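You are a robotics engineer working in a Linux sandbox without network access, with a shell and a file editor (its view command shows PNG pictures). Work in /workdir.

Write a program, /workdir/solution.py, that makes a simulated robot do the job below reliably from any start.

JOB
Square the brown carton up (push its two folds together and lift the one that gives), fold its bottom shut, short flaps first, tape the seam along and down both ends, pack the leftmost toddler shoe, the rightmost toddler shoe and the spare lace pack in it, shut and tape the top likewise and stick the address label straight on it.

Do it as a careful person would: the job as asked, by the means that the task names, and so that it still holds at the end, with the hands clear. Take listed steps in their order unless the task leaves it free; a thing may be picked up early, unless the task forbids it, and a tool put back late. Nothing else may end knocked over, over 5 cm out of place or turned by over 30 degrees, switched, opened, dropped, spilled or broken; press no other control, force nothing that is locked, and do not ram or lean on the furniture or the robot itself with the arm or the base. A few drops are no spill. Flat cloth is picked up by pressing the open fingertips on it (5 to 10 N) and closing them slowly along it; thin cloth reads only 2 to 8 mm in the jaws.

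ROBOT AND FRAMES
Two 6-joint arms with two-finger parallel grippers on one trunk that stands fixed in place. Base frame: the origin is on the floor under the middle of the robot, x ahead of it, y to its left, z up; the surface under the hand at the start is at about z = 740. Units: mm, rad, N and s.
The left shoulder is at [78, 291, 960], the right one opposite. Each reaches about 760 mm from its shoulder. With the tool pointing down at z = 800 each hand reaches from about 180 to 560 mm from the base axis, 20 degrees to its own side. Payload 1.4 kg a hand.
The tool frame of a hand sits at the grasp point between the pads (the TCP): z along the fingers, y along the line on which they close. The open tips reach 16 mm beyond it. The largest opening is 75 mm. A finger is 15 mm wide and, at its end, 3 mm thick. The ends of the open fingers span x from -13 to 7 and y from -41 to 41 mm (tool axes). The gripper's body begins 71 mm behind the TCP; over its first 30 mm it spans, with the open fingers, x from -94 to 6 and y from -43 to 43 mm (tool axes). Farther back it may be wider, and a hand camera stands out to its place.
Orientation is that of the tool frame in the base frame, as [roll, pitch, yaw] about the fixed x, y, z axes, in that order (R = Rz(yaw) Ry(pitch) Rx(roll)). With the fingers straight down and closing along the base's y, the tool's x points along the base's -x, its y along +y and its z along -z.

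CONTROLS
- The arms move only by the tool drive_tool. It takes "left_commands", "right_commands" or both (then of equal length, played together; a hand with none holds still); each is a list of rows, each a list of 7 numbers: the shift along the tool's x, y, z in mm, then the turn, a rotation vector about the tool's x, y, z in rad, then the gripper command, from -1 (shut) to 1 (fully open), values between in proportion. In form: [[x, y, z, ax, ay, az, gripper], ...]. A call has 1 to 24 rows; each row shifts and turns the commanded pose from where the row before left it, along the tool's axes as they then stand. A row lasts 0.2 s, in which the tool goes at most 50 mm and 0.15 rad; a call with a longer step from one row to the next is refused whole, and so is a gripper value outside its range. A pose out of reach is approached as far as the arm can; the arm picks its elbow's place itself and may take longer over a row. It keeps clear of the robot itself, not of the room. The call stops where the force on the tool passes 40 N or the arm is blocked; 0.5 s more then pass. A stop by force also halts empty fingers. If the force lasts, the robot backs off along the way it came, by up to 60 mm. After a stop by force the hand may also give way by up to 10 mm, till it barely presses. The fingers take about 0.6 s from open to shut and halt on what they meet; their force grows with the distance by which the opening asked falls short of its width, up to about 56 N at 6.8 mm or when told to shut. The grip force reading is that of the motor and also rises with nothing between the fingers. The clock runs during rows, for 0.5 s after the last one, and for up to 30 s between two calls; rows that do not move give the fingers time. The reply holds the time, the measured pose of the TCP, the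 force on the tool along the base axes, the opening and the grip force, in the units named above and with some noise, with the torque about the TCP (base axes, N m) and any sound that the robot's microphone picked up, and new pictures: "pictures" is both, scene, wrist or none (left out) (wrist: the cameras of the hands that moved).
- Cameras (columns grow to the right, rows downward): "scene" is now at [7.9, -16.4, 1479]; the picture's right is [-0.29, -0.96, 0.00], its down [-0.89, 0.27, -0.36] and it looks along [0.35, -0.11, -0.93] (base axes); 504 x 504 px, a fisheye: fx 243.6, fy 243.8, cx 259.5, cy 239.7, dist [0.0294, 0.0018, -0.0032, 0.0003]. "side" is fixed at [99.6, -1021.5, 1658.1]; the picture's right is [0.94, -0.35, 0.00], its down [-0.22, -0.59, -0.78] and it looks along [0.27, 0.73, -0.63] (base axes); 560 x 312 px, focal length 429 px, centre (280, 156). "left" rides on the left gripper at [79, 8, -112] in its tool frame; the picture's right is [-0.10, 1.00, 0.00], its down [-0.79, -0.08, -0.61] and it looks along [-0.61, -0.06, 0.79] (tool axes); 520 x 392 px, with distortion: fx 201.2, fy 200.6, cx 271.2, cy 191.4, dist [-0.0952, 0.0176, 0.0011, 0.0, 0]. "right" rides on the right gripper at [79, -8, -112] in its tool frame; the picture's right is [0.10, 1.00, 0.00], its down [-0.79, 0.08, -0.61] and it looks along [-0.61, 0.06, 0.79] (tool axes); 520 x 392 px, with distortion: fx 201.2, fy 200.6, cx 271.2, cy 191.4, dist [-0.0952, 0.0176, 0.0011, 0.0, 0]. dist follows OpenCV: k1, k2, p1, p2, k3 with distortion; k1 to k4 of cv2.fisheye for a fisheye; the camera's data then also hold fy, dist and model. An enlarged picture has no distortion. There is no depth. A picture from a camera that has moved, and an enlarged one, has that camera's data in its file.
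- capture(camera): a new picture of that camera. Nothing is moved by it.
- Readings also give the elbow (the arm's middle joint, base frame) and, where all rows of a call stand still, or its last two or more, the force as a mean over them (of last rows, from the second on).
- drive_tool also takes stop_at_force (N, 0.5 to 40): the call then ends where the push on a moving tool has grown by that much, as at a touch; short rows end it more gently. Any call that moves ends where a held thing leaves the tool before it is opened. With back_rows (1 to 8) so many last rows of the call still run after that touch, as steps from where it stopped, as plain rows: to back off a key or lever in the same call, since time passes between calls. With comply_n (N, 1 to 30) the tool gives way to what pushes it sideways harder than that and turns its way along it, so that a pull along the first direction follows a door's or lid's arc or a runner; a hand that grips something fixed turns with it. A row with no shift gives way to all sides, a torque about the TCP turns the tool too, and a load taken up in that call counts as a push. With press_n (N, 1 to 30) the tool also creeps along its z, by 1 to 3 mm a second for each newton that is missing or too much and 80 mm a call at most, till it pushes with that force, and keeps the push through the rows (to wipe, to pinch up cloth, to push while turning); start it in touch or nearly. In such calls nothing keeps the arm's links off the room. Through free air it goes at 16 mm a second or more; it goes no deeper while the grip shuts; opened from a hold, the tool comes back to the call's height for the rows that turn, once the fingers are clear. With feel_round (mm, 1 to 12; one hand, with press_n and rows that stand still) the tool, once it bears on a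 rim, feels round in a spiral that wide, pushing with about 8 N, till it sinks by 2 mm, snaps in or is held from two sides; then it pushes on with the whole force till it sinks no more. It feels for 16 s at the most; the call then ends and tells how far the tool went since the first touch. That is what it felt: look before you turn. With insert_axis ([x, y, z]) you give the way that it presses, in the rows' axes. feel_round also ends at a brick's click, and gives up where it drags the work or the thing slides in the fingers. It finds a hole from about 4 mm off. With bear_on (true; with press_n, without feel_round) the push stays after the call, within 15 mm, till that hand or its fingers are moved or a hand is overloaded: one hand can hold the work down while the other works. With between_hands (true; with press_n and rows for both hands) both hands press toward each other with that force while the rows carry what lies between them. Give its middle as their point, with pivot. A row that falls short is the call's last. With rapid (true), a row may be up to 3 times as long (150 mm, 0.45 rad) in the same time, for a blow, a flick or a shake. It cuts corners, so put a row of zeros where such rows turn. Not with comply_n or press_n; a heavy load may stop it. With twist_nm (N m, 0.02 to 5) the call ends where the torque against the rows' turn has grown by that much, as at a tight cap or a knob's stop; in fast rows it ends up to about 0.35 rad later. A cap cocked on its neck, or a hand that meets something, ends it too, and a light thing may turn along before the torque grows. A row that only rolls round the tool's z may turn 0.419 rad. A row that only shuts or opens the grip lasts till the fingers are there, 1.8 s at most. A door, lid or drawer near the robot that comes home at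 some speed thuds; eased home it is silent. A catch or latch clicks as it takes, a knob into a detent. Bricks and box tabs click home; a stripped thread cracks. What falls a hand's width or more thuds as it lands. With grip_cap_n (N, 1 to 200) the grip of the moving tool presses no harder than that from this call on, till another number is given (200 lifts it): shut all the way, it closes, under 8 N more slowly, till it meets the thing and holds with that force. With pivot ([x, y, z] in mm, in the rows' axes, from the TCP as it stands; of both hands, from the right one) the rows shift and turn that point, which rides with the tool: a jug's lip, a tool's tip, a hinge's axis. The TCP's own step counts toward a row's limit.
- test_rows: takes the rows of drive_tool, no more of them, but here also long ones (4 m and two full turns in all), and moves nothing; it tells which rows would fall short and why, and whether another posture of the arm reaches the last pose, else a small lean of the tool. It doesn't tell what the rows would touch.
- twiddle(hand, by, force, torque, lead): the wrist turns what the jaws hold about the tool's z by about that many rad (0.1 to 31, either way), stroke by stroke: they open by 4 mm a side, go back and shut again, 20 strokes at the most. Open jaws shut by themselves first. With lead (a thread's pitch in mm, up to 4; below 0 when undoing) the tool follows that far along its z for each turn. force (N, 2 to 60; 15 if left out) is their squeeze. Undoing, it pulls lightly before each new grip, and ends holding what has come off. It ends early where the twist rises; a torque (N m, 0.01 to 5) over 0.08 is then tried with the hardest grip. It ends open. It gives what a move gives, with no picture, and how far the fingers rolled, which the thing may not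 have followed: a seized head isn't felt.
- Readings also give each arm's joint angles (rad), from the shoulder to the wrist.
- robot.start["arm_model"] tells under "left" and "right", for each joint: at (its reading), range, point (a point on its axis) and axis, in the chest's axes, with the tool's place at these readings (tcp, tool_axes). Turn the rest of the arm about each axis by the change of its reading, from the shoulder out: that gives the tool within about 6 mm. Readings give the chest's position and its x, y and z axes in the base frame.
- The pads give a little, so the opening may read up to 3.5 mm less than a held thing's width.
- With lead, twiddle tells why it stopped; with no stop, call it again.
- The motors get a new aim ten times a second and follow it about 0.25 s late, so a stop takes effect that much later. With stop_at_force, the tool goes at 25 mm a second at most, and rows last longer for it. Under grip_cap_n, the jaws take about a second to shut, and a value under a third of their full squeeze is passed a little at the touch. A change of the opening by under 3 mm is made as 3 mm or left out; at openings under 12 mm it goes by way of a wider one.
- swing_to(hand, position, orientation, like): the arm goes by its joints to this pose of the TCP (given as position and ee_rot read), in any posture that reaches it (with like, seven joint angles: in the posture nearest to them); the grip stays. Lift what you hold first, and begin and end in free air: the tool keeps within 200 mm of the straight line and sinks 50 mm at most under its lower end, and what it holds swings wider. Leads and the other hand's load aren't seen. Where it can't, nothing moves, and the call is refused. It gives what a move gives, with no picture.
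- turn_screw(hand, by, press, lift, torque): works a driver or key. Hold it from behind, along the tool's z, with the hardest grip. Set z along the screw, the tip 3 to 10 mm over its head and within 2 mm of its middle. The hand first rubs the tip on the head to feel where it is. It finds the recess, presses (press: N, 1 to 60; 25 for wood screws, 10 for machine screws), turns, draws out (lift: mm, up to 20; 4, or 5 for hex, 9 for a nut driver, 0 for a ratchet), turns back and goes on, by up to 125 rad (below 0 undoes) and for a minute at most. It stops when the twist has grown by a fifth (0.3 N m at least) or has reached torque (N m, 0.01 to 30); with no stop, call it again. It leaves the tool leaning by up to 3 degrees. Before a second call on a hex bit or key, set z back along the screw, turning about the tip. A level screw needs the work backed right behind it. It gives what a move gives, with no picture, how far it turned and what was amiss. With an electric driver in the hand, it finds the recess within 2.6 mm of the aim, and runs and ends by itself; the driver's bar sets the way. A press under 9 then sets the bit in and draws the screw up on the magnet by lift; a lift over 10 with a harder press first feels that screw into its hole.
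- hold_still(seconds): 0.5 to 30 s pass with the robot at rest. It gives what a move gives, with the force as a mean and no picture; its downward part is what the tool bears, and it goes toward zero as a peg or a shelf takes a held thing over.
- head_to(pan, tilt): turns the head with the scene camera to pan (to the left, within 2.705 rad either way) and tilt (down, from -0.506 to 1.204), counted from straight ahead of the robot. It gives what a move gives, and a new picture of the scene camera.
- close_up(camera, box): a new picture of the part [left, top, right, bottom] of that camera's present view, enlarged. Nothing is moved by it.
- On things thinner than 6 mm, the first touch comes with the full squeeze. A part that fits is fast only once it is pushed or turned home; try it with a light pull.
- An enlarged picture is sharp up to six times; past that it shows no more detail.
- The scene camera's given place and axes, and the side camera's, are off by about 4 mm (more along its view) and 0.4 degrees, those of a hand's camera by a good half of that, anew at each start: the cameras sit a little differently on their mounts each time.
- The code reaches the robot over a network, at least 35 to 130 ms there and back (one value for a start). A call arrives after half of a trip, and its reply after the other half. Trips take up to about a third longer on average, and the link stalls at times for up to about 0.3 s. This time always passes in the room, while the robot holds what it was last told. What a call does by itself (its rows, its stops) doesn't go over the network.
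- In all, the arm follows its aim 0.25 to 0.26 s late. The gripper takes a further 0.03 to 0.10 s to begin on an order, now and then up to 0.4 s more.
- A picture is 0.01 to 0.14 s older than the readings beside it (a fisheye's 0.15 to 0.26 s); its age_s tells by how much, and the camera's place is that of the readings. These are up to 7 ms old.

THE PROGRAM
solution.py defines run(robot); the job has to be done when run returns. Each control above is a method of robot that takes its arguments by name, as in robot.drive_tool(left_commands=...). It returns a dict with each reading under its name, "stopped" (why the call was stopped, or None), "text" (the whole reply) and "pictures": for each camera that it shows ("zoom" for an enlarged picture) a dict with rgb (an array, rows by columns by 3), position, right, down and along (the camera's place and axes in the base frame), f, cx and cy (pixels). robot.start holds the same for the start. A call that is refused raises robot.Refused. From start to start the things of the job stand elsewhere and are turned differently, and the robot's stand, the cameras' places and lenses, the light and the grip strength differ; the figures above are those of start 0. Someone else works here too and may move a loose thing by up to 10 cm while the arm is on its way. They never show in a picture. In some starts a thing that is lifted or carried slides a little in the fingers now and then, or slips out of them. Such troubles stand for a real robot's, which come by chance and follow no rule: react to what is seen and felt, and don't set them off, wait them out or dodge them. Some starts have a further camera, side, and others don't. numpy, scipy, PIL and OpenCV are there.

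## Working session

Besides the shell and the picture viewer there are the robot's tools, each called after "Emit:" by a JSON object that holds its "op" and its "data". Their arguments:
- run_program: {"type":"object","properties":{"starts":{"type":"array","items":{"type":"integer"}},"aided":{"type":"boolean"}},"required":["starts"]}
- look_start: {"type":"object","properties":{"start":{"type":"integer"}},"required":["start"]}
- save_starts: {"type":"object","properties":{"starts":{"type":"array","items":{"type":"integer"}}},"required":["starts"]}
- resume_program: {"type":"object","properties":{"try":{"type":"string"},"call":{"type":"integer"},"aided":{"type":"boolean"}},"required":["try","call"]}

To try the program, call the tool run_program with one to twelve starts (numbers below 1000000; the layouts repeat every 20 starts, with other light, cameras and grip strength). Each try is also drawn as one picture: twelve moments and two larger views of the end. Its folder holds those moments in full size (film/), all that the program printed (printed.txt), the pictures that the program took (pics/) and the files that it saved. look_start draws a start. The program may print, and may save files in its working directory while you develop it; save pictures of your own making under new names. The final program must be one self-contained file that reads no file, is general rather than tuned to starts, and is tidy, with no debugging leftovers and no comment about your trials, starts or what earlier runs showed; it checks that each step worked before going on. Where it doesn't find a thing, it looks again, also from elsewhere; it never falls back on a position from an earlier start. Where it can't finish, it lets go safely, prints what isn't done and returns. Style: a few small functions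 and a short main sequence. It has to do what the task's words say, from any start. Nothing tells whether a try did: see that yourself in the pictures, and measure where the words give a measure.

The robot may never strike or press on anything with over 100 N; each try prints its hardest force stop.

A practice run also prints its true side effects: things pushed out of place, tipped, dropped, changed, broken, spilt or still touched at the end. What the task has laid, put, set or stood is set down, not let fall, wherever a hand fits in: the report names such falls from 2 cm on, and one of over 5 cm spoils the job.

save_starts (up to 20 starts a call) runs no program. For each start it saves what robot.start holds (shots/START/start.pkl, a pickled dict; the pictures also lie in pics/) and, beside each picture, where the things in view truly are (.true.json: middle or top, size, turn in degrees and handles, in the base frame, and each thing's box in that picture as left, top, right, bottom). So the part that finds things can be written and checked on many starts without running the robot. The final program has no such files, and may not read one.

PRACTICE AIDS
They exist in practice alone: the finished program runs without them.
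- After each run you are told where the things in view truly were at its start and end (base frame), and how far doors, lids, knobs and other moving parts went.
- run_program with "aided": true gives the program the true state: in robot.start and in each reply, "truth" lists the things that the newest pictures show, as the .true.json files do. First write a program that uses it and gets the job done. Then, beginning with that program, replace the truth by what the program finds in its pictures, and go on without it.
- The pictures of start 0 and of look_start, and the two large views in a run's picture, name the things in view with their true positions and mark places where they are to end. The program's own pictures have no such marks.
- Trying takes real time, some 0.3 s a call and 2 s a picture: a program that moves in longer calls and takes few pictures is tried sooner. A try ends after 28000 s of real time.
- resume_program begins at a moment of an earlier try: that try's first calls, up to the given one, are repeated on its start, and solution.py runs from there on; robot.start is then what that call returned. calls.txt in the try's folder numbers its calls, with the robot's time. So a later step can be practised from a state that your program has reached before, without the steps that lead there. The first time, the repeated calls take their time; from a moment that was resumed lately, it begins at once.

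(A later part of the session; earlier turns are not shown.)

Emit:
{"op": "run_program", "data": {"starts": [1,2,3,4,5,6,7,8,9,10], "aided": true}}

```text
start 1: the program ran to its end; ended at 3 s after 6 calls; force stops 0; side effects: none; picture: runs/045_start1/film.png
truly, at the start (base frame, mm): toddler shoe middle [593.0, 121.0, 771.0], turned -120.0 degrees; brown carton inside top [451.0, -115.0, 828.0], turned -148.0 degrees; toddler shoe middle [548.0, 36.0, 771.0], turned -142.0 degrees; spare lace pack middle [519.0, 246.0, 754.0], turned -28.0 degrees; address label middle [738.0, 28.0, 815.0], turned -142.0 degrees; brown carton back bottom flap middle [281.0, -163.0, 752.0], turned to 0.0 degrees (shut 90.0, open 0.0); brown carton right bottom flap middle [253.0, -185.0, 745.0], turned to -0.0 degrees (shut 90.0, open 0.0); brown carton back wall middle [331.0, -243.0, 752.0], turned to 178.0 degrees (shut 90.0, open 0.0); brown carton back top flap middle [381.0, -323.0, 752.0], turned to 0.0 degrees (shut 90.0, open 0.0); brown carton front bottom flap middle [425.0, -73.0, 742.0], turned to 0.0 degrees (shut 90.0, open 0.0); brown carton left bottom flap middle [457.0, -58.0, 749.0], turned to 0.0 degrees (shut 90.0, open 0.0); brown carton left wall middle [505.0, -134.0, 749.0], turned to 2.0 degrees (shut 90.0, open 0.0); brown carton front top flap middle [525.0, -233.0, 742.0], turned to 0.0 degrees (shut 90.0, open 0.0); brown carton left top flap middle [552.0, -211.0, 749.0], turned to 0.0 degrees (shut 90.0, open 0.0); red tape gun middle [324.0, -558.0, 769.0], turned 39.0 degrees
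truly, at the end (base frame, mm): toddler shoe middle [593.0, 121.0, 771.0], turned -120.0 degrees; brown carton inside top [451.0, -115.0, 828.0], turned -148.0 degrees; toddler shoe middle [548.0, 36.0, 771.0], turned -142.0 degrees; spare lace pack middle [519.0, 246.0, 754.0], turned -28.0 degrees; address label middle [738.0, 28.0, 815.0], turned -142.0 degrees; brown carton right wall middle [301.0, -262.0, 745.0], turned to 2.0 degrees (shut 90.0, open 0.0); brown carton back wall middle [331.0, -243.0, 752.0], turned to 178.0 degrees (shut 90.0, open 0.0); brown carton right bottom flap middle [253.0, -185.0, 745.0], turned to -0.0 degrees (shut 90.0, open 0.0); brown carton back bottom flap middle [281.0, -163.0, 752.0], turned to 0.0 degrees (shut 90.0, open 0.0); brown carton back top flap middle [381.0, -323.0, 752.0], turned to 0.0 degrees (shut 90.0, open 0.0); red tape gun middle [324.0, -558.0, 769.0], turned 39.0 degrees; brown carton front bottom flap middle [425.0, -73.0, 742.0], turned to 0.0 degrees (shut 90.0, open 0.0); brown carton front top flap middle [525.0, -233.0, 742.0], turned to 0.0 degrees (shut 90.0, open 0.0); brown carton left wall middle [505.0, -134.0, 749.0], turned to 2.0 degrees (shut 90.0, open 0.0); brown carton left bottom flap middle [457.0, -58.0, 749.0], turned to 0.0 degrees (shut 90.0, open 0.0); brown carton left top flap middle [552.0, -211.0, 749.0], turned to 0.0 degrees (shut 90.0, open 0.0)
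truly, parts that move: brown carton back bottom flap turns from 90 (shut) to 0 (open) degrees: 0 at the start, 0 to 0 on the way, 0 at the end; brown carton right bottom flap turns from 90 (shut) to 0 (open) degrees: -0 at the start, -0 to -0 on the way, -0 at the end; brown carton back wall turns from 90 (shut) to 0 (open) degrees: 178 at the start, 178 to 178 on the way, 178 at the end; brown carton back top flap turns from 90 (shut) to 0 (open) degrees: 0 at the start, 0 to 0 on the way, 0 at the end; brown carton front bottom flap turns from 90 (shut) to 0 (open) degrees: 0 at the start, 0 to 0 on the way, 0 at the end; brown carton left bottom flap turns from 90 (shut) to 0 (open) degrees: 0 at the start, 0 to 0 on the way, 0 at the end; brown carton left wall turns from 90 (shut) to 0 (open) degrees: 2 at the start, 2 to 2 on the way, 2 at the end; brown carton front top flap turns from 90 (shut) to 0 (open) degrees: 0 at the start, 0 to 0 on the way, 0 at the end

start 2: the program ran to its end; ended at 5 s after 6 calls; force stops 0; side effects: none; picture: runs/045_start2/film.png
truly, at the start (base frame, mm): toddler shoe middle [526.0, -23.0, 771.0], turned -140.0 degrees; brown carton inside top [263.0, -156.0, 828.0], turned -143.0 degrees; toddler shoe middle [455.0, -77.0, 771.0], turned -146.0 degrees; spare lace pack middle [412.0, 104.0, 754.0], turned 46.0 degrees; address label middle [584.0, -180.0, 815.0], turned -143.0 degrees; brown carton front top flap middle [347.0, -266.0, 742.0], turned to 0.0 degrees (shut 90.0, open 0.0); brown carton left top flap middle [372.0, -241.0, 749.0], turned to 0.0 degrees (shut 90.0, open 0.0); brown carton left bottom flap middle [263.0, -98.0, 749.0], turned to 0.0 degrees (shut 90.0, open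 0.0); brown carton back top flap middle [212.0, -369.0, 752.0], turned to 0.0 degrees (shut 90.0, open 0.0); brown carton left wall middle [318.0, -170.0, 749.0], turned to 2.0 degrees (shut 90.0, open 0.0); brown carton front bottom flap middle [233.0, -116.0, 742.0], turned to 0.0 degrees (shut 90.0, open 0.0); brown carton back wall middle [155.0, -294.0, 752.0], turned to 178.0 degrees (shut 90.0, open 0.0); carton leaflet middle [482.0, -583.0, 873.0], turned -143.0 degrees; label feeder middle [599.0, -201.0, 777.0], turned -143.0 degrees; brown carton back bottom flap middle [98.0, -220.0, 752.0], turned to 0.0 degrees (shut 90.0, open 0.0); red tape gun middle [37.0, -604.0, 769.0], turned 37.0 degrees
truly, at the end (base frame, mm): toddler shoe middle [526.0, -23.0, 771.0], turned -140.0 degrees; brown carton inside top [263.0, -156.0, 828.0], turned -143.0 degrees; toddler shoe middle [455.0, -77.0, 771.0], turned -146.0 degrees; spare lace pack middle [412.0, 104.0, 754.0], turned 46.0 degrees; address label middle [584.0, -180.0, 815.0], turned -143.0 degrees; brown carton back top flap middle [212.0, -369.0, 752.0], turned to 0.0 degrees (shut 90.0, open 0.0); brown carton back wall middle [155.0, -294.0, 752.0], turned to 178.0 degrees (shut 90.0, open 0.0); brown carton front top flap middle [347.0, -266.0, 742.0], turned to 0.0 degrees (shut 90.0, open 0.0); brown carton left top flap middle [372.0, -241.0, 749.0], turned to 0.0 degrees (shut 90.0, open 0.0); brown carton left wall middle [318.0, -170.0, 749.0], turned to 2.0 degrees (shut 90.0, open 0.0); brown carton back bottom flap middle [98.0, -220.0, 752.0], turned to 0.0 degrees (shut 90.0, open 0.0); brown carton front bottom flap middle [233.0, -116.0, 742.0], turned to 0.0 degrees (shut 90.0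, open 0.0); brown carton left bottom flap middle [263.0, -98.0, 749.0], turned to 0.0 degrees (shut 90.0, open 0.0); carton leaflet middle [482.0, -583.0, 873.0], turned -143.0 degrees; red tape gun middle [37.0, -604.0, 769.0], turned 37.0 degrees
truly, parts that move: brown carton front top flap turns from 90 (shut) to 0 (open) degrees: 0 at the start, 0 to 0 on the way, 0 at the end; brown carton left top flap turns from 90 (shut) to 0 (open) degrees: 0 at the start, 0 to 0 on the way, 0 at the end; brown carton left bottom flap turns from 90 (shut) to 0 (open) degrees: 0 at the start, 0 to 0 on the way, 0 at the end; brown carton back top flap turns from 90 (shut) to 0 (open) degrees: 0 at the start, 0 to 0 on the way, 0 at the end; brown carton left wall turns from 90 (shut) to 0 (open) degrees: 2 at the start, 2 to 2 on the way, 2 at the end; brown carton front bottom flap turns from 90 (shut) to 0 (open) degrees: 0 at the start, 0 to 0 on the way, 0 at the end; brown carton back wall turns from 90 (shut) to 0 (open) degrees: 178 at the start, 178 to 178 on the way, 178 at the end; brown carton back bottom flap turns from 90 (shut) to 0 (open) degrees: 0 at the start, 0 to 0 on the way, 0 at the end

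start 3: the program ran to its end; ended at 4 s after 6 calls; force stops 0; side effects: none; picture: runs/045_start3/film.png
truly, at the start (base frame, mm): brown carton middle [405.0, -44.0, 742.0], turned -102.0 degrees; toddler shoe middle [570.0, 231.0, 771.0], turned -128.0 degrees; brown carton inside top [362.0, -34.0, 828.0], turned -102.0 degrees; toddler shoe middle [501.0, 129.0, 771.0], turned -113.0 degrees; spare lace pack middle [434.0, 261.0, 754.0], turned -31.0 degrees; address label middle [673.0, 30.0, 815.0], turned -102.0 degrees; brown carton front bottom flap middle [313.0, -24.0, 742.0], turned to 0.0 degrees (shut 90.0, open 0.0); brown carton left bottom flap middle [325.0, 10.0, 749.0], turned to 0.0 degrees (shut 90.0, open 0.0); brown carton back bottom flap middle [278.0, -190.0, 752.0], turned to 0.0 degrees (shut 90.0, open 0.0); brown carton right bottom flap middle [274.0, -225.0, 745.0], turned to -0.0 degrees (shut 90.0, open 0.0); brown carton left wall middle [413.0, -9.0, 749.0], turned to 2.0 degrees (shut 90.0, open 0.0); brown carton back wall middle [370.0, -210.0, 752.0], turned to 178.0 degrees (shut 90.0, open 0.0); brown carton right wall middle [362.0, -244.0, 745.0], turned to 2.0 degrees (shut 90.0, open 0.0); brown carton left top flap middle [500.0, -28.0, 749.0], turned to 0.0 degrees (shut 90.0, open 0.0); brown carton front top flap middle [497.0, -63.0, 742.0], turned to 0.0 degrees (shut 90.0, open 0.0); brown carton back top flap middle [461.0, -229.0, 752.0], turned to 0.0 degrees (shut 90.0, open 0.0)
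truly, at the end (base frame, mm): brown carton middle [405.0, -44.0, 742.0], turned -102.0 degrees; toddler shoe middle [570.0, 231.0, 771.0], turned -128.0 degrees; brown carton inside top [362.0, -34.0, 828.0], turned -102.0 degrees; toddler shoe middle [501.0, 129.0, 771.0], turned -113.0 degrees; spare lace pack middle [434.0, 261.0, 754.0], turned -31.0 degrees; address label middle [673.0, 30.0, 815.0], turned -102.0 degrees; brown carton right bottom flap middle [274.0, -225.0, 745.0], turned to -0.0 degrees (shut 90.0, open 0.0); brown carton back bottom flap middle [278.0, -190.0, 752.0], turned to 0.0 degrees (shut 90.0, open 0.0); red tape gun middle [242.0, -484.0, 769.0], turned 49.0 degrees; brown carton right wall middle [362.0, -244.0, 745.0], turned to 2.0 degrees (shut 90.0, open 0.0); brown carton back wall middle [370.0, -210.0, 752.0], turned to 178.0 degrees (shut 90.0, open 0.0); brown carton back top flap middle [461.0, -229.0, 752.0], turned to 0.0 degrees (shut 90.0, open 0.0); brown carton front bottom flap middle [313.0, -24.0, 742.0], turned to 0.0 degrees (shut 90.0, open 0.0); brown carton left bottom flap middle [325.0, 10.0, 749.0], turned to 0.0 degrees (shut 90.0, open 0.0); brown carton left wall middle [413.0, -9.0, 749.0], turned to 2.0 degrees (shut 90.0, open 0.0)
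truly, parts that move: brown carton front bottom flap turns from 90 (shut) to 0 (open) degrees: 0 at the start, 0 to 0 on the way, 0 at the end; brown carton left bottom flap turns from 90 (shut) to 0 (open) degrees: 0 at the start, 0 to 0 on the way, 0 at the end; brown carton back bottom flap turns from 90 (shut) to 0 (open) degrees: 0 at the start, 0 to 0 on the way, 0 at the end; brown carton right bottom flap turns from 90 (shut) to 0 (open) degrees: -0 at the start, -0 to -0 on the way, -0 at the end; brown carton left wall turns from 90 (shut) to 0 (open) degrees: 2 at the start, 2 to 2 on the way, 2 at the end; brown carton back wall turns from 90 (shut) to 0 (open) degrees: 178 at the start, 178 to 178 on the way, 178 at the end; brown carton right wall turns from 90 (shut) to 0 (open) degrees: 2 at the start, 2 to 2 on the way, 2 at the end; brown carton left top flap turns from 90 (shut) to 0 (open) degrees: 0 at the start, 0 to 0 on the way, 0 at the end

start 4: the program ran to its end; ended at 4 s after 6 calls; force stops 0; side effects: none; picture: runs/045_start4/film.png
truly, at the start (base frame, mm): toddler shoe middle [625.0, 13.0, 771.0], turned -142.0 degrees; brown carton inside top [355.0, -106.0, 828.0], turned -145.0 degrees; toddler shoe middle [551.0, -38.0, 771.0], turned -148.0 degrees; spare lace pack middle [563.0, 138.0, 754.0], turned -80.0 degrees; address label middle [675.0, -147.0, 815.0], turned -145.0 degrees; brown carton back top flap middle [294.0, -317.0, 752.0], turned to 0.0 degrees (shut 90.0, open 0.0); brown carton back wall middle [241.0, -239.0, 752.0], turned to 178.0 degrees (shut 90.0, open 0.0); brown carton front top flap middle [434.0, -220.0, 742.0], turned to 0.0 degrees (shut 90.0, open 0.0);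 brown carton left top flap middle [460.0, -197.0, 749.0], turned to 0.0 degrees (shut 90.0, open 0.0); brown carton left wall middle [409.0, -123.0, 749.0], turned to 2.0 degrees (shut 90.0, open 0.0); brown carton left bottom flap middle [359.0, -49.0, 749.0], turned to 0.0 degrees (shut 90.0, open 0.0); brown carton front bottom flap middle [327.0, -66.0, 742.0], turned to 0.0 degrees (shut 90.0, open 0.0); brown carton back bottom flap middle [187.0, -162.0, 752.0], turned to 0.0 degrees (shut 90.0, open 0.0); carton leaflet middle [553.0, -544.0, 873.0], turned -145.0 degrees; label feeder middle [689.0, -168.0, 777.0], turned -145.0 degrees; red tape gun middle [107.0, -543.0, 769.0], turned 35.0 degrees
truly, at the end (base frame, mm): toddler shoe middle [625.0, 13.0, 771.0], turned -142.0 degrees; brown carton inside top [355.0, -106.0, 828.0], turned -145.0 degrees; toddler shoe middle [551.0, -38.0, 771.0], turned -148.0 degrees; spare lace pack middle [563.0, 138.0, 754.0], turned -80.0 degrees; address label middle [675.0, -147.0, 815.0], turned -145.0 degrees; brown carton back wall middle [241.0, -239.0, 752.0], turned to 178.0 degrees (shut 90.0, open 0.0); brown carton back top flap middle [294.0, -317.0, 752.0], turned to 0.0 degrees (shut 90.0, open 0.0); brown carton back bottom flap middle [187.0, -162.0, 752.0], turned to 0.0 degrees (shut 90.0, open 0.0); brown carton front top flap middle [434.0, -220.0, 742.0], turned to 0.0 degrees (shut 90.0, open 0.0); brown carton left wall middle [409.0, -123.0, 749.0], turned to 2.0 degrees (shut 90.0, open 0.0); brown carton left top flap middle [460.0, -197.0, 749.0], turned to 0.0 degrees (shut 90.0, open 0.0); red tape gun middle [107.0, -543.0, 769.0], turned 35.0 degrees; brown carton front bottom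 flap middle [327.0, -66.0, 742.0], turned to 0.0 degrees (shut 90.0, open 0.0); brown carton left bottom flap middle [359.0, -49.0, 749.0], turned to 0.0 degrees (shut 90.0, open 0.0)
truly, parts that move: brown carton back top flap turns from 90 (shut) to 0 (open) degrees: 0 at the start, 0 to 0 on the way, 0 at the end; brown carton back wall turns from 90 (shut) to 0 (open) degrees: 178 at the start, 178 to 178 on the way, 178 at the end; brown carton front top flap turns from 90 (shut) to 0 (open) degrees: 0 at the start, 0 to 0 on the way, 0 at the end; brown carton left top flap turns from 90 (shut) to 0 (open) degrees: 0 at the start, 0 to 0 on the way, 0 at the end; brown carton left wall turns from 90 (shut) to 0 (open) degrees: 2 at the start, 2 to 2 on the way, 2 at the end; brown carton left bottom flap turns from 90 (shut) to 0 (open) degrees: 0 at the start, 0 to 0 on the way, 0 at the end; brown carton front bottom flap turns from 90 (shut) to 0 (open) degrees: 0 at the start, 0 to 0 on the way, 0 at the end; brown carton back bottom flap turns from 90 (shut) to 0 (open) degrees: 0 at the start, 0 to 0 on the way, 0 at the end

start 5: the program ran to its end; ended at 4 s after 6 calls; force stops 0; side effects: none; picture: runs/045_start5/film.png
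truly, at the start (base frame, mm): toddler shoe middle [539.0, -40.0, 771.0], turned -136.0 degrees; brown carton inside top [283.0, -187.0, 828.0], turned -139.0 degrees; toddler shoe middle [471.0, -98.0, 771.0], turned -142.0 degrees; spare lace pack middle [561.0, 63.0, 754.0], turned -48.0 degrees; address label middle [605.0, -194.0, 815.0], turned -139.0 degrees; brown carton left wall middle [339.0, -198.0, 749.0], turned to 2.0 degrees (shut 90.0, open 0.0); brown carton front top flap middle [374.0, -292.0, 742.0], turned to 0.0 degrees (shut 90.0, open 0.0); brown carton left top flap middle [398.0, -266.0, 749.0], turned to 0.0 degrees (shut 90.0, open 0.0); brown carton back wall middle [183.0, -331.0, 752.0], turned to 178.0 degrees (shut 90.0, open 0.0); brown carton left bottom flap middle [281.0, -130.0, 749.0], turned to 0.0 degrees (shut 90.0, open 0.0); brown carton front bottom flap middle [251.0, -150.0, 742.0], turned to 0.0 degrees (shut 90.0, open 0.0); brown carton back top flap middle [245.0, -403.0, 752.0], turned to 0.0 degrees (shut 90.0, open 0.0); brown carton back bottom flap middle [122.0, -260.0, 752.0], turned to 0.0 degrees (shut 90.0, open 0.0); label feeder middle [622.0, -214.0, 777.0], turned -139.0 degrees; carton leaflet middle [527.0, -602.0, 873.0], turned -139.0 degrees
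truly, at the end (base frame, mm): toddler shoe middle [539.0, -40.0, 771.0], turned -136.0 degrees; brown carton inside top [283.0, -187.0, 828.0], turned -139.0 degrees; toddler shoe middle [471.0, -98.0, 771.0], turned -142.0 degrees; spare lace pack middle [561.0, 63.0, 754.0], turned -48.0 degrees; address label middle [605.0, -194.0, 815.0], turned -139.0 degrees; brown carton back wall middle [183.0, -331.0, 752.0], turned to 178.0 degrees (shut 90.0, open 0.0); brown carton back bottom flap middle [122.0, -260.0, 752.0], turned to 0.0 degrees (shut 90.0, open 0.0); brown carton back top flap middle [245.0, -403.0, 752.0], turned to 0.0 degrees (shut 90.0, open 0.0); brown carton left wall middle [339.0, -198.0, 749.0], turned to 2.0 degrees (shut 90.0, open 0.0); brown carton front bottom flap middle [251.0, -150.0, 742.0], turned to 0.0 degrees (shut 90.0, open 0.0); brown carton front top flap middle [374.0, -292.0, 742.0], turned to 0.0 degrees (shut 90.0, open 0.0); brown carton left bottom flap middle [281.0, -130.0, 749.0], turned to 0.0 degrees (shut 90.0, open 0.0); brown carton left top flap middle [398.0, -266.0, 749.0], turned to 0.0 degrees (shut 90.0, open 0.0)
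truly, parts that move: brown carton left wall turns from 90 (shut) to 0 (open) degrees: 2 at the start, 2 to 2 on the way, 2 at the end; brown carton front top flap turns from 90 (shut) to 0 (open) degrees: 0 at the start, 0 to 0 on the way, 0 at the end; brown carton left top flap turns from 90 (shut) to 0 (open) degrees: 0 at the start, 0 to 0 on the way, 0 at the end; brown carton back wall turns from 90 (shut) to 0 (open) degrees: 178 at the start, 178 to 178 on the way, 178 at the end; brown carton left bottom flap turns from 90 (shut) to 0 (open) degrees: 0 at the start, 0 to 0 on the way, 0 at the end; brown carton front bottom flap turns from 90 (shut) to 0 (open) degrees: 0 at the start, 0 to 0 on the way, 0 at the end; brown carton back top flap turns from 90 (shut) to 0 (open) degrees: 0 at the start, 0 to 0 on the way, 0 at the end; brown carton back bottom flap turns from 90 (shut) to 0 (open) degrees: 0 at the start, 0 to 0 on the way, 0 at the end

start 6: the program ran to its end; ended at 4 s after 6 calls; force stops 0; side effects: none; picture: runs/045_start6/film.png
truly, at the start (base frame, mm): brown carton middle [331.0, -134.0, 742.0], turned -107.0 degrees; toddler shoe middle [585.0, 53.0, 771.0], turned -135.0 degrees; brown carton inside top [288.0, -121.0, 828.0], turned -107.0 degrees; toddler shoe middle [472.0, 11.0, 771.0], turned -118.0 degrees; spare lace pack middle [477.0, 171.0, 754.0], turned 84.0 degrees; address label middle [614.0, -145.0, 815.0], turned -96.0 degrees; brown carton back wall middle [282.0, -297.0, 752.0], turned to 178.0 degrees (shut 90.0, open 0.0); brown carton back top flap middle [372.0, -324.0, 752.0], turned to 0.0 degrees (shut 90.0, open 0.0); brown carton left wall middle [341.0, -100.0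, 749.0], turned to 2.0 degrees (shut 90.0, open 0.0); brown carton back bottom flap middle [192.0, -270.0, 752.0], turned to 0.0 degrees (shut 90.0, open 0.0); brown carton front top flap middle [421.0, -161.0, 742.0], turned to 0.0 degrees (shut 90.0, open 0.0); brown carton left top flap middle [427.0, -126.0, 749.0], turned to 0.0 degrees (shut 90.0, open 0.0); brown carton left bottom flap middle [255.0, -74.0, 749.0], turned to 0.0 degrees (shut 90.0, open 0.0); brown carton front bottom flap middle [241.0, -107.0, 742.0], turned to 0.0 degrees (shut 90.0, open 0.0); label feeder middle [640.0, -147.0, 777.0], turned -96.0 degrees; carton leaflet middle [556.0, -511.0, 873.0], turned -145.0 degrees
truly, at the end (base frame, mm): brown carton middle [331.0, -134.0, 742.0], turned -107.0 degrees; toddler shoe middle [585.0, 53.0, 771.0], turned -135.0 degrees; brown carton inside top [288.0, -121.0, 828.0], turned -107.0 degrees; toddler shoe middle [472.0, 11.0, 771.0], turned -118.0 degrees; spare lace pack middle [477.0, 171.0, 754.0], turned 84.0 degrees; address label middle [614.0, -145.0, 815.0], turned -96.0 degrees; brown carton back wall middle [282.0, -297.0, 752.0], turned to 178.0 degrees (shut 90.0, open 0.0); brown carton back bottom flap middle [192.0, -270.0, 752.0], turned to 0.0 degrees (shut 90.0, open 0.0); brown carton back top flap middle [372.0, -324.0, 752.0], turned to 0.0 degrees (shut 90.0, open 0.0); brown carton front bottom flap middle [241.0, -107.0, 742.0], turned to 0.0 degrees (shut 90.0, open 0.0); brown carton left wall middle [341.0, -100.0, 749.0], turned to 2.0 degrees (shut 90.0, open 0.0); brown carton left bottom flap middle [255.0, -74.0, 749.0], turned to 0.0 degrees (shut 90.0, open 0.0); brown carton front top flap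 middle [421.0, -161.0, 742.0], turned to 0.0 degrees (shut 90.0, open 0.0); brown carton left top flap middle [427.0, -126.0, 749.0], turned to 0.0 degrees (shut 90.0, open 0.0); red tape gun middle [155.0, -615.0, 769.0], turned 50.0 degrees; carton leaflet middle [556.0, -511.0, 873.0], turned -145.0 degrees
truly, parts that move: brown carton back wall turns from 90 (shut) to 0 (open) degrees: 178 at the start, 178 to 178 on the way, 178 at the end; brown carton back top flap turns from 90 (shut) to 0 (open) degrees: 0 at the start, 0 to 0 on the way, 0 at the end; brown carton left wall turns from 90 (shut) to 0 (open) degrees: 2 at the start, 2 to 2 on the way, 2 at the end; brown carton back bottom flap turns from 90 (shut) to 0 (open) degrees: 0 at the start, 0 to 0 on the way, 0 at the end; brown carton front top flap turns from 90 (shut) to 0 (open) degrees: 0 at the start, 0 to 0 on the way, 0 at the end; brown carton left top flap turns from 90 (shut) to 0 (open) degrees: 0 at the start, 0 to 0 on the way, 0 at the end; brown carton left bottom flap turns from 90 (shut) to 0 (open) degrees: 0 at the start, 0 to 0 on the way, 0 at the end; brown carton front bottom flap turns from 90 (shut) to 0 (open) degrees: 0 at the start, 0 to 0 on the way, 0 at the end

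start 7: the program ran to its end; ended at 3 s after 6 calls; force stops 0; side effects: none; picture: runs/045_start7/film.png
truly, at the start (base frame, mm): toddler shoe middle [590.0, 62.0, 771.0], turned -132.0 degrees; brown carton inside top [347.0, -106.0, 828.0], turned -135.0 degrees; toddler shoe middle [527.0, -2.0, 771.0], turned -138.0 degrees; spare lace pack middle [679.0, 78.0, 754.0], turned 140.0 degrees; address label middle [669.0, -86.0, 815.0], turned -135.0 degrees; brown carton front bottom flap middle [312.0, -72.0, 742.0], turned to 0.0 degrees (shut 90.0, open 0.0); brown carton left bottom flap middle [340.0, -49.0, 749.0], turned to 0.0 degrees (shut 90.0, open 0.0); brown carton left wall middle [404.0, -112.0, 749.0], turned to 2.0 degrees (shut 90.0, open 0.0); brown carton back wall middle [260.0, -259.0, 752.0], turned to 178.0 degrees (shut 90.0, open 0.0); brown carton back bottom flap middle [193.0, -193.0, 752.0], turned to 0.0 degrees (shut 90.0, open 0.0); brown carton front top flap middle [446.0, -203.0, 742.0], turned to 0.0 degrees (shut 90.0, open 0.0); brown carton left top flap middle [468.0, -176.0, 749.0], turned to 0.0 degrees (shut 90.0, open 0.0); brown carton back top flap middle [327.0, -324.0, 752.0], turned to 0.0 degrees (shut 90.0, open 0.0); label feeder middle [687.0, -104.0, 777.0], turned -135.0 degrees
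truly, at the end (base frame, mm): toddler shoe middle [590.0, 62.0, 771.0], turned -132.0 degrees; brown carton inside top [347.0, -106.0, 828.0], turned -135.0 degrees; toddler shoe middle [527.0, -2.0, 771.0], turned -138.0 degrees; spare lace pack middle [679.0, 78.0, 754.0], turned 140.0 degrees; address label middle [669.0, -86.0, 815.0], turned -135.0 degrees; brown carton back wall middle [260.0, -259.0, 752.0], turned to 178.0 degrees (shut 90.0, open 0.0); brown carton back top flap middle [327.0, -324.0, 752.0], turned to 0.0 degrees (shut 90.0, open 0.0); brown carton back bottom flap middle [193.0, -193.0, 752.0], turned to 0.0 degrees (shut 90.0, open 0.0); brown carton front top flap middle [446.0, -203.0, 742.0], turned to 0.0 degrees (shut 90.0, open 0.0); brown carton front bottom flap middle [312.0, -72.0, 742.0], turned to 0.0 degrees (shut 90.0, open 0.0); brown carton left wall middle [404.0, -112.0, 749.0], turned to 2.0 degrees (shut 90.0, open 0.0); red tape gun middle [187.0, -582.0, 769.0], turned 45.0 degrees; brown carton left top flap middle [468.0, -176.0, 749.0], turned to 0.0 degrees (shut 90.0, open 0.0); brown carton left bottom flap middle [340.0, -49.0, 749.0], turned to 0.0 degrees (shut 90.0, open 0.0)
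truly, parts that move: brown carton front bottom flap turns from 90 (shut) to 0 (open) degrees: 0 at the start, 0 to 0 on the way, 0 at the end; brown carton left bottom flap turns from 90 (shut) to 0 (open) degrees: 0 at the start, 0 to 0 on the way, 0 at the end; brown carton left wall turns from 90 (shut) to 0 (open) degrees: 2 at the start, 2 to 2 on the way, 2 at the end; brown carton back wall turns from 90 (shut) to 0 (open) degrees: 178 at the start, 178 to 178 on the way, 178 at the end; brown carton back bottom flap turns from 90 (shut) to 0 (open) degrees: 0 at the start, 0 to 0 on the way, 0 at the end; brown carton front top flap turns from 90 (shut) to 0 (open) degrees: 0 at the start, 0 to 0 on the way, 0 at the end; brown carton left top flap turns from 90 (shut) to 0 (open) degrees: 0 at the start, 0 to 0 on the way, 0 at the end; brown carton back top flap turns from 90 (shut) to 0 (open) degrees: 0 at the start, 0 to 0 on the way, 0 at the end

start 8: the program ran to its end; ended at 3 s after 6 calls; force stops 0; side effects: none; picture: runs/045_start8/film.png
truly, at the start (base frame, mm): toddler shoe middle [606.0, -82.0, 771.0], turned -146.0 degrees; brown carton inside top [330.0, -186.0, 828.0], turned -149.0 degrees; toddler shoe middle [529.0, -128.0, 771.0], turned -152.0 degrees; spare lace pack middle [454.0, -3.0, 754.0], turned -85.0 degrees; address label middle [647.0, -244.0, 815.0], turned -149.0 degrees; brown carton back wall middle [208.0, -313.0, 752.0], turned to 178.0 degrees (shut 90.0, open 0.0); brown carton left wall middle [383.0, -206.0, 749.0], turned to 2.0 degrees (shut 90.0, open 0.0); brown carton front top flap middle [402.0, -304.0, 742.0], turned to 0.0 degrees (shut 90.0, open 0.0); brown carton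 front bottom flap middle [304.0, -144.0, 742.0], turned to 0.0 degrees (shut 90.0, open 0.0); brown carton back top flap middle [257.0, -393.0, 752.0], turned to 0.0 degrees (shut 90.0, open 0.0); brown carton back bottom flap middle [160.0, -233.0, 752.0], turned to 0.0 degrees (shut 90.0, open 0.0); brown carton left top flap middle [430.0, -283.0, 749.0], turned to 0.0 degrees (shut 90.0, open 0.0); brown carton left bottom flap middle [337.0, -129.0, 749.0], turned to 0.0 degrees (shut 90.0, open 0.0); label feeder middle [660.0, -266.0, 777.0], turned -149.0 degrees; carton leaflet middle [504.0, -634.0, 873.0], turned -149.0 degrees; red tape gun middle [59.0, -609.0, 769.0], turned 31.0 degrees
truly, at the end (base frame, mm): toddler shoe middle [606.0, -82.0, 771.0], turned -146.0 degrees; brown carton inside top [330.0, -186.0, 828.0], turned -149.0 degrees; toddler shoe middle [529.0, -128.0, 771.0], turned -152.0 degrees; spare lace pack middle [454.0, -3.0, 754.0], turned -85.0 degrees; address label middle [647.0, -244.0, 815.0], turned -149.0 degrees; brown carton back wall middle [208.0, -313.0, 752.0], turned to 178.0 degrees (shut 90.0, open 0.0); brown carton back bottom flap middle [160.0, -233.0, 752.0], turned to 0.0 degrees (shut 90.0, open 0.0); brown carton back top flap middle [257.0, -393.0, 752.0], turned to 0.0 degrees (shut 90.0, open 0.0); brown carton left wall middle [383.0, -206.0, 749.0], turned to 2.0 degrees (shut 90.0, open 0.0); brown carton front bottom flap middle [304.0, -144.0, 742.0], turned to 0.0 degrees (shut 90.0, open 0.0); brown carton front top flap middle [402.0, -304.0, 742.0], turned to 0.0 degrees (shut 90.0, open 0.0); brown carton left bottom flap middle [337.0, -129.0, 749.0], turned to 0.0 degrees (shut 90.0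, open 0.0); brown carton left top flap middle [430.0, -283.0, 749.0], turned to 0.0 degrees (shut 90.0, open 0.0); red tape gun middle [59.0, -609.0, 769.0], turned 31.0 degrees
truly, parts that move: brown carton back wall turns from 90 (shut) to 0 (open) degrees: 178 at the start, 178 to 178 on the way, 178 at the end; brown carton left wall turns from 90 (shut) to 0 (open) degrees: 2 at the start, 2 to 2 on the way, 2 at the end; brown carton front top flap turns from 90 (shut) to 0 (open) degrees: 0 at the start, 0 to 0 on the way, 0 at the end; brown carton front bottom flap turns from 90 (shut) to 0 (open) degrees: 0 at the start, 0 to 0 on the way, 0 at the end; brown carton back top flap turns from 90 (shut) to 0 (open) degrees: 0 at the start, 0 to 0 on the way, 0 at the end; brown carton back bottom flap turns from 90 (shut) to 0 (open) degrees: 0 at the start, 0 to 0 on the way, 0 at the end; brown carton left top flap turns from 90 (shut) to 0 (open) degrees: 0 at the start, 0 to 0 on the way, 0 at the end; brown carton left bottom flap turns from 90 (shut) to 0 (open) degrees: 0 at the start, 0 to 0 on the way, 0 at the end

start 9: the program ran to its end; ended at 3 s after 6 calls; force stops 0; side effects: none; picture: runs/045_start9/film.png
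truly, at the start (base frame, mm): brown carton middle [352.0, -83.0, 742.0], turned -142.0 degrees; toddler shoe middle [691.0, -25.0, 771.0], turned -150.0 degrees; brown carton inside top [324.0, -48.0, 828.0], turned -142.0 degrees; toddler shoe middle [583.0, -84.0, 771.0], turned -173.0 degrees; spare lace pack middle [580.0, 84.0, 754.0], turned -132.0 degrees; address label middle [711.0, -232.0, 815.0], turned -180.0 degrees; brown carton back wall middle [219.0, -188.0, 752.0], turned to 178.0 degrees (shut 90.0, open 0.0); brown carton back top flap middle [277.0, -262.0, 752.0], turned to 0.0 degrees (shut 90.0, open 0.0); brown carton back bottom flap middle [160.0, -115.0, 752.0], turned to 0.0 degrees (shut 90.0, open 0.0); brown carton front top flap middle [410.0, -156.0, 742.0], turned to 0.0 degrees (shut 90.0, open 0.0); brown carton left wall middle [379.0, -61.0, 749.0], turned to 2.0 degrees (shut 90.0, open 0.0); brown carton left top flap middle [435.0, -131.0, 749.0], turned to 0.0 degrees (shut 90.0, open 0.0); brown carton front bottom flap middle [293.0, -9.0, 742.0], turned to 0.0 degrees (shut 90.0, open 0.0); brown carton left bottom flap middle [323.0, 9.0, 749.0], turned to 0.0 degrees (shut 90.0, open 0.0); red tape gun middle [248.0, -510.0, 769.0], turned 21.0 degrees
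truly, at the end (base frame, mm): brown carton middle [352.0, -83.0, 742.0], turned -142.0 degrees; toddler shoe middle [691.0, -25.0, 771.0], turned -150.0 degrees; brown carton inside top [324.0, -48.0, 828.0], turned -142.0 degrees; toddler shoe middle [583.0, -84.0, 771.0], turned -173.0 degrees; spare lace pack middle [580.0, 84.0, 754.0], turned -132.0 degrees; address label middle [711.0, -232.0, 815.0], turned -180.0 degrees; brown carton back top flap middle [277.0, -262.0, 752.0], turned to 0.0 degrees (shut 90.0, open 0.0); brown carton back wall middle [219.0, -188.0, 752.0], turned to 178.0 degrees (shut 90.0, open 0.0); brown carton back bottom flap middle [160.0, -115.0, 752.0], turned to 0.0 degrees (shut 90.0, open 0.0); red tape gun middle [248.0, -510.0, 769.0], turned 21.0 degrees; brown carton front top flap middle [410.0, -156.0, 742.0], turned to 0.0 degrees (shut 90.0, open 0.0); brown carton left top flap middle [435.0, -131.0, 749.0], turned to 0.0 degrees (shut 90.0, open 0.0); brown carton left wall middle [379.0, -61.0, 749.0], turned to 2.0 degrees (shut 90.0, open 0.0); brown carton front bottom flap middle [293.0, -9.0, 742.0], turned to 0.0 degrees (shut 90.0, open 0.0); brown carton left bottom flap middle [323.0, 9.0, 749.0], turned to 0.0 degrees (shut 90.0, open 0.0)
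truly, parts that move: brown carton back wall turns from 90 (shut) to 0 (open) degrees: 178 at the start, 178 to 178 on the way, 178 at the end; brown carton back top flap turns from 90 (shut) to 0 (open) degrees: 0 at the start, 0 to 0 on the way, 0 at the end; brown carton back bottom flap turns from 90 (shut) to 0 (open) degrees: 0 at the start, 0 to 0 on the way, 0 at the end; brown carton front top flap turns from 90 (shut) to 0 (open) degrees: 0 at the start, 0 to 0 on the way, 0 at the end; brown carton left wall turns from 90 (shut) to 0 (open) degrees: 2 at the start, 2 to 2 on the way, 2 at the end; brown carton left top flap turns from 90 (shut) to 0 (open) degrees: 0 at the start, 0 to 0 on the way, 0 at the end; brown carton front bottom flap turns from 90 (shut) to 0 (open) degrees: 0 at the start, 0 to 0 on the way, 0 at the end; brown carton left bottom flap turns from 90 (shut) to 0 (open) degrees: 0 at the start, 0 to 0 on the way, 0 at the end

start 10: the program ran to its end; ended at 4 s after 6 calls; force stops 0; side effects: none; picture: runs/045_start10/film.png
truly, at the start (base frame, mm): brown carton middle [375.0, -5.0, 742.0], turned -102.0 degrees; toddler shoe middle [574.0, 270.0, 771.0], turned -112.0 degrees; brown carton inside top [331.0, 4.0, 828.0], turned -102.0 degrees; toddler shoe middle [498.0, 157.0, 771.0], turned -126.0 degrees; spare lace pack middle [444.0, 300.0, 754.0], turned -126.0 degrees; address label middle [642.0, 90.0, 815.0], turned -144.0 degrees; brown carton front bottom flap middle [283.0, 14.0, 742.0], turned to 0.0 degrees (shut 90.0, open 0.0); brown carton back bottom flap middle [247.0, -152.0, 752.0], turned to 0.0 degrees (shut 90.0, open 0.0); brown carton left bottom flap middle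 [294.0, 48.0, 749.0], turned to 0.0 degrees (shut 90.0, open 0.0); brown carton back wall middle [339.0, -171.0, 752.0], turned to 178.0 degrees (shut 90.0, open 0.0); brown carton left wall middle [382.0, 29.0, 749.0], turned to 2.0 degrees (shut 90.0, open 0.0); brown carton front top flap middle [466.0, -25.0, 742.0], turned to 0.0 degrees (shut 90.0, open 0.0); brown carton back top flap middle [431.0, -191.0, 752.0], turned to 0.0 degrees (shut 90.0, open 0.0); brown carton left top flap middle [470.0, 10.0, 749.0], turned to 0.0 degrees (shut 90.0, open 0.0); red tape gun middle [353.0, -396.0, 769.0], turned 38.0 degrees; label feeder middle [657.0, 69.0, 777.0], turned -144.0 degrees
truly, at the end (base frame, mm): brown carton middle [375.0, -5.0, 742.0], turned -102.0 degrees; toddler shoe middle [574.0, 270.0, 771.0], turned -112.0 degrees; brown carton inside top [331.0, 4.0, 828.0], turned -102.0 degrees; toddler shoe middle [498.0, 157.0, 771.0], turned -126.0 degrees; spare lace pack middle [444.0, 300.0, 754.0], turned -126.0 degrees; address label middle [642.0, 90.0, 815.0], turned -144.0 degrees; red tape gun middle [353.0, -396.0, 769.0], turned 38.0 degrees; brown carton back bottom flap middle [247.0, -152.0, 752.0], turned to 0.0 degrees (shut 90.0, open 0.0); brown carton back wall middle [339.0, -171.0, 752.0], turned to 178.0 degrees (shut 90.0, open 0.0); brown carton back top flap middle [431.0, -191.0, 752.0], turned to 0.0 degrees (shut 90.0, open 0.0); brown carton left bottom flap middle [294.0, 48.0, 749.0], turned to 0.0 degrees (shut 90.0, open 0.0); brown carton front bottom flap middle [283.0, 14.0, 742.0], turned to 0.0 degrees (shut 90.0, open 0.0); brown carton left wall middle [382.0, 29.0, 749.0], turned to 2.0 degrees (shut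 90.0, open 0.0)
truly, parts that move: brown carton front bottom flap turns from 90 (shut) to 0 (open) degrees: 0 at the start, 0 to 0 on the way, 0 at the end; brown carton back bottom flap turns from 90 (shut) to 0 (open) degrees: 0 at the start, 0 to 0 on the way, 0 at the end; brown carton left bottom flap turns from 90 (shut) to 0 (open) degrees: 0 at the start, 0 to 0 on the way, 0 at the end; brown carton back wall turns from 90 (shut) to 0 (open) degrees: 178 at the start, 178 to 178 on the way, 178 at the end; brown carton left wall turns from 90 (shut) to 0 (open) degrees: 2 at the start, 2 to 2 on the way, 2 at the end; brown carton front top flap turns from 90 (shut) to 0 (open) degrees: 0 at the start, 0 to 0 on the way, 0 at the end; brown carton back top flap turns from 90 (shut) to 0 (open) degrees: 0 at the start, 0 to 0 on the way, 0 at the end; brown carton left top flap turns from 90 (shut) to 0 (open) degrees: 0 at the start, 0 to 0 on the way, 0 at the end
```

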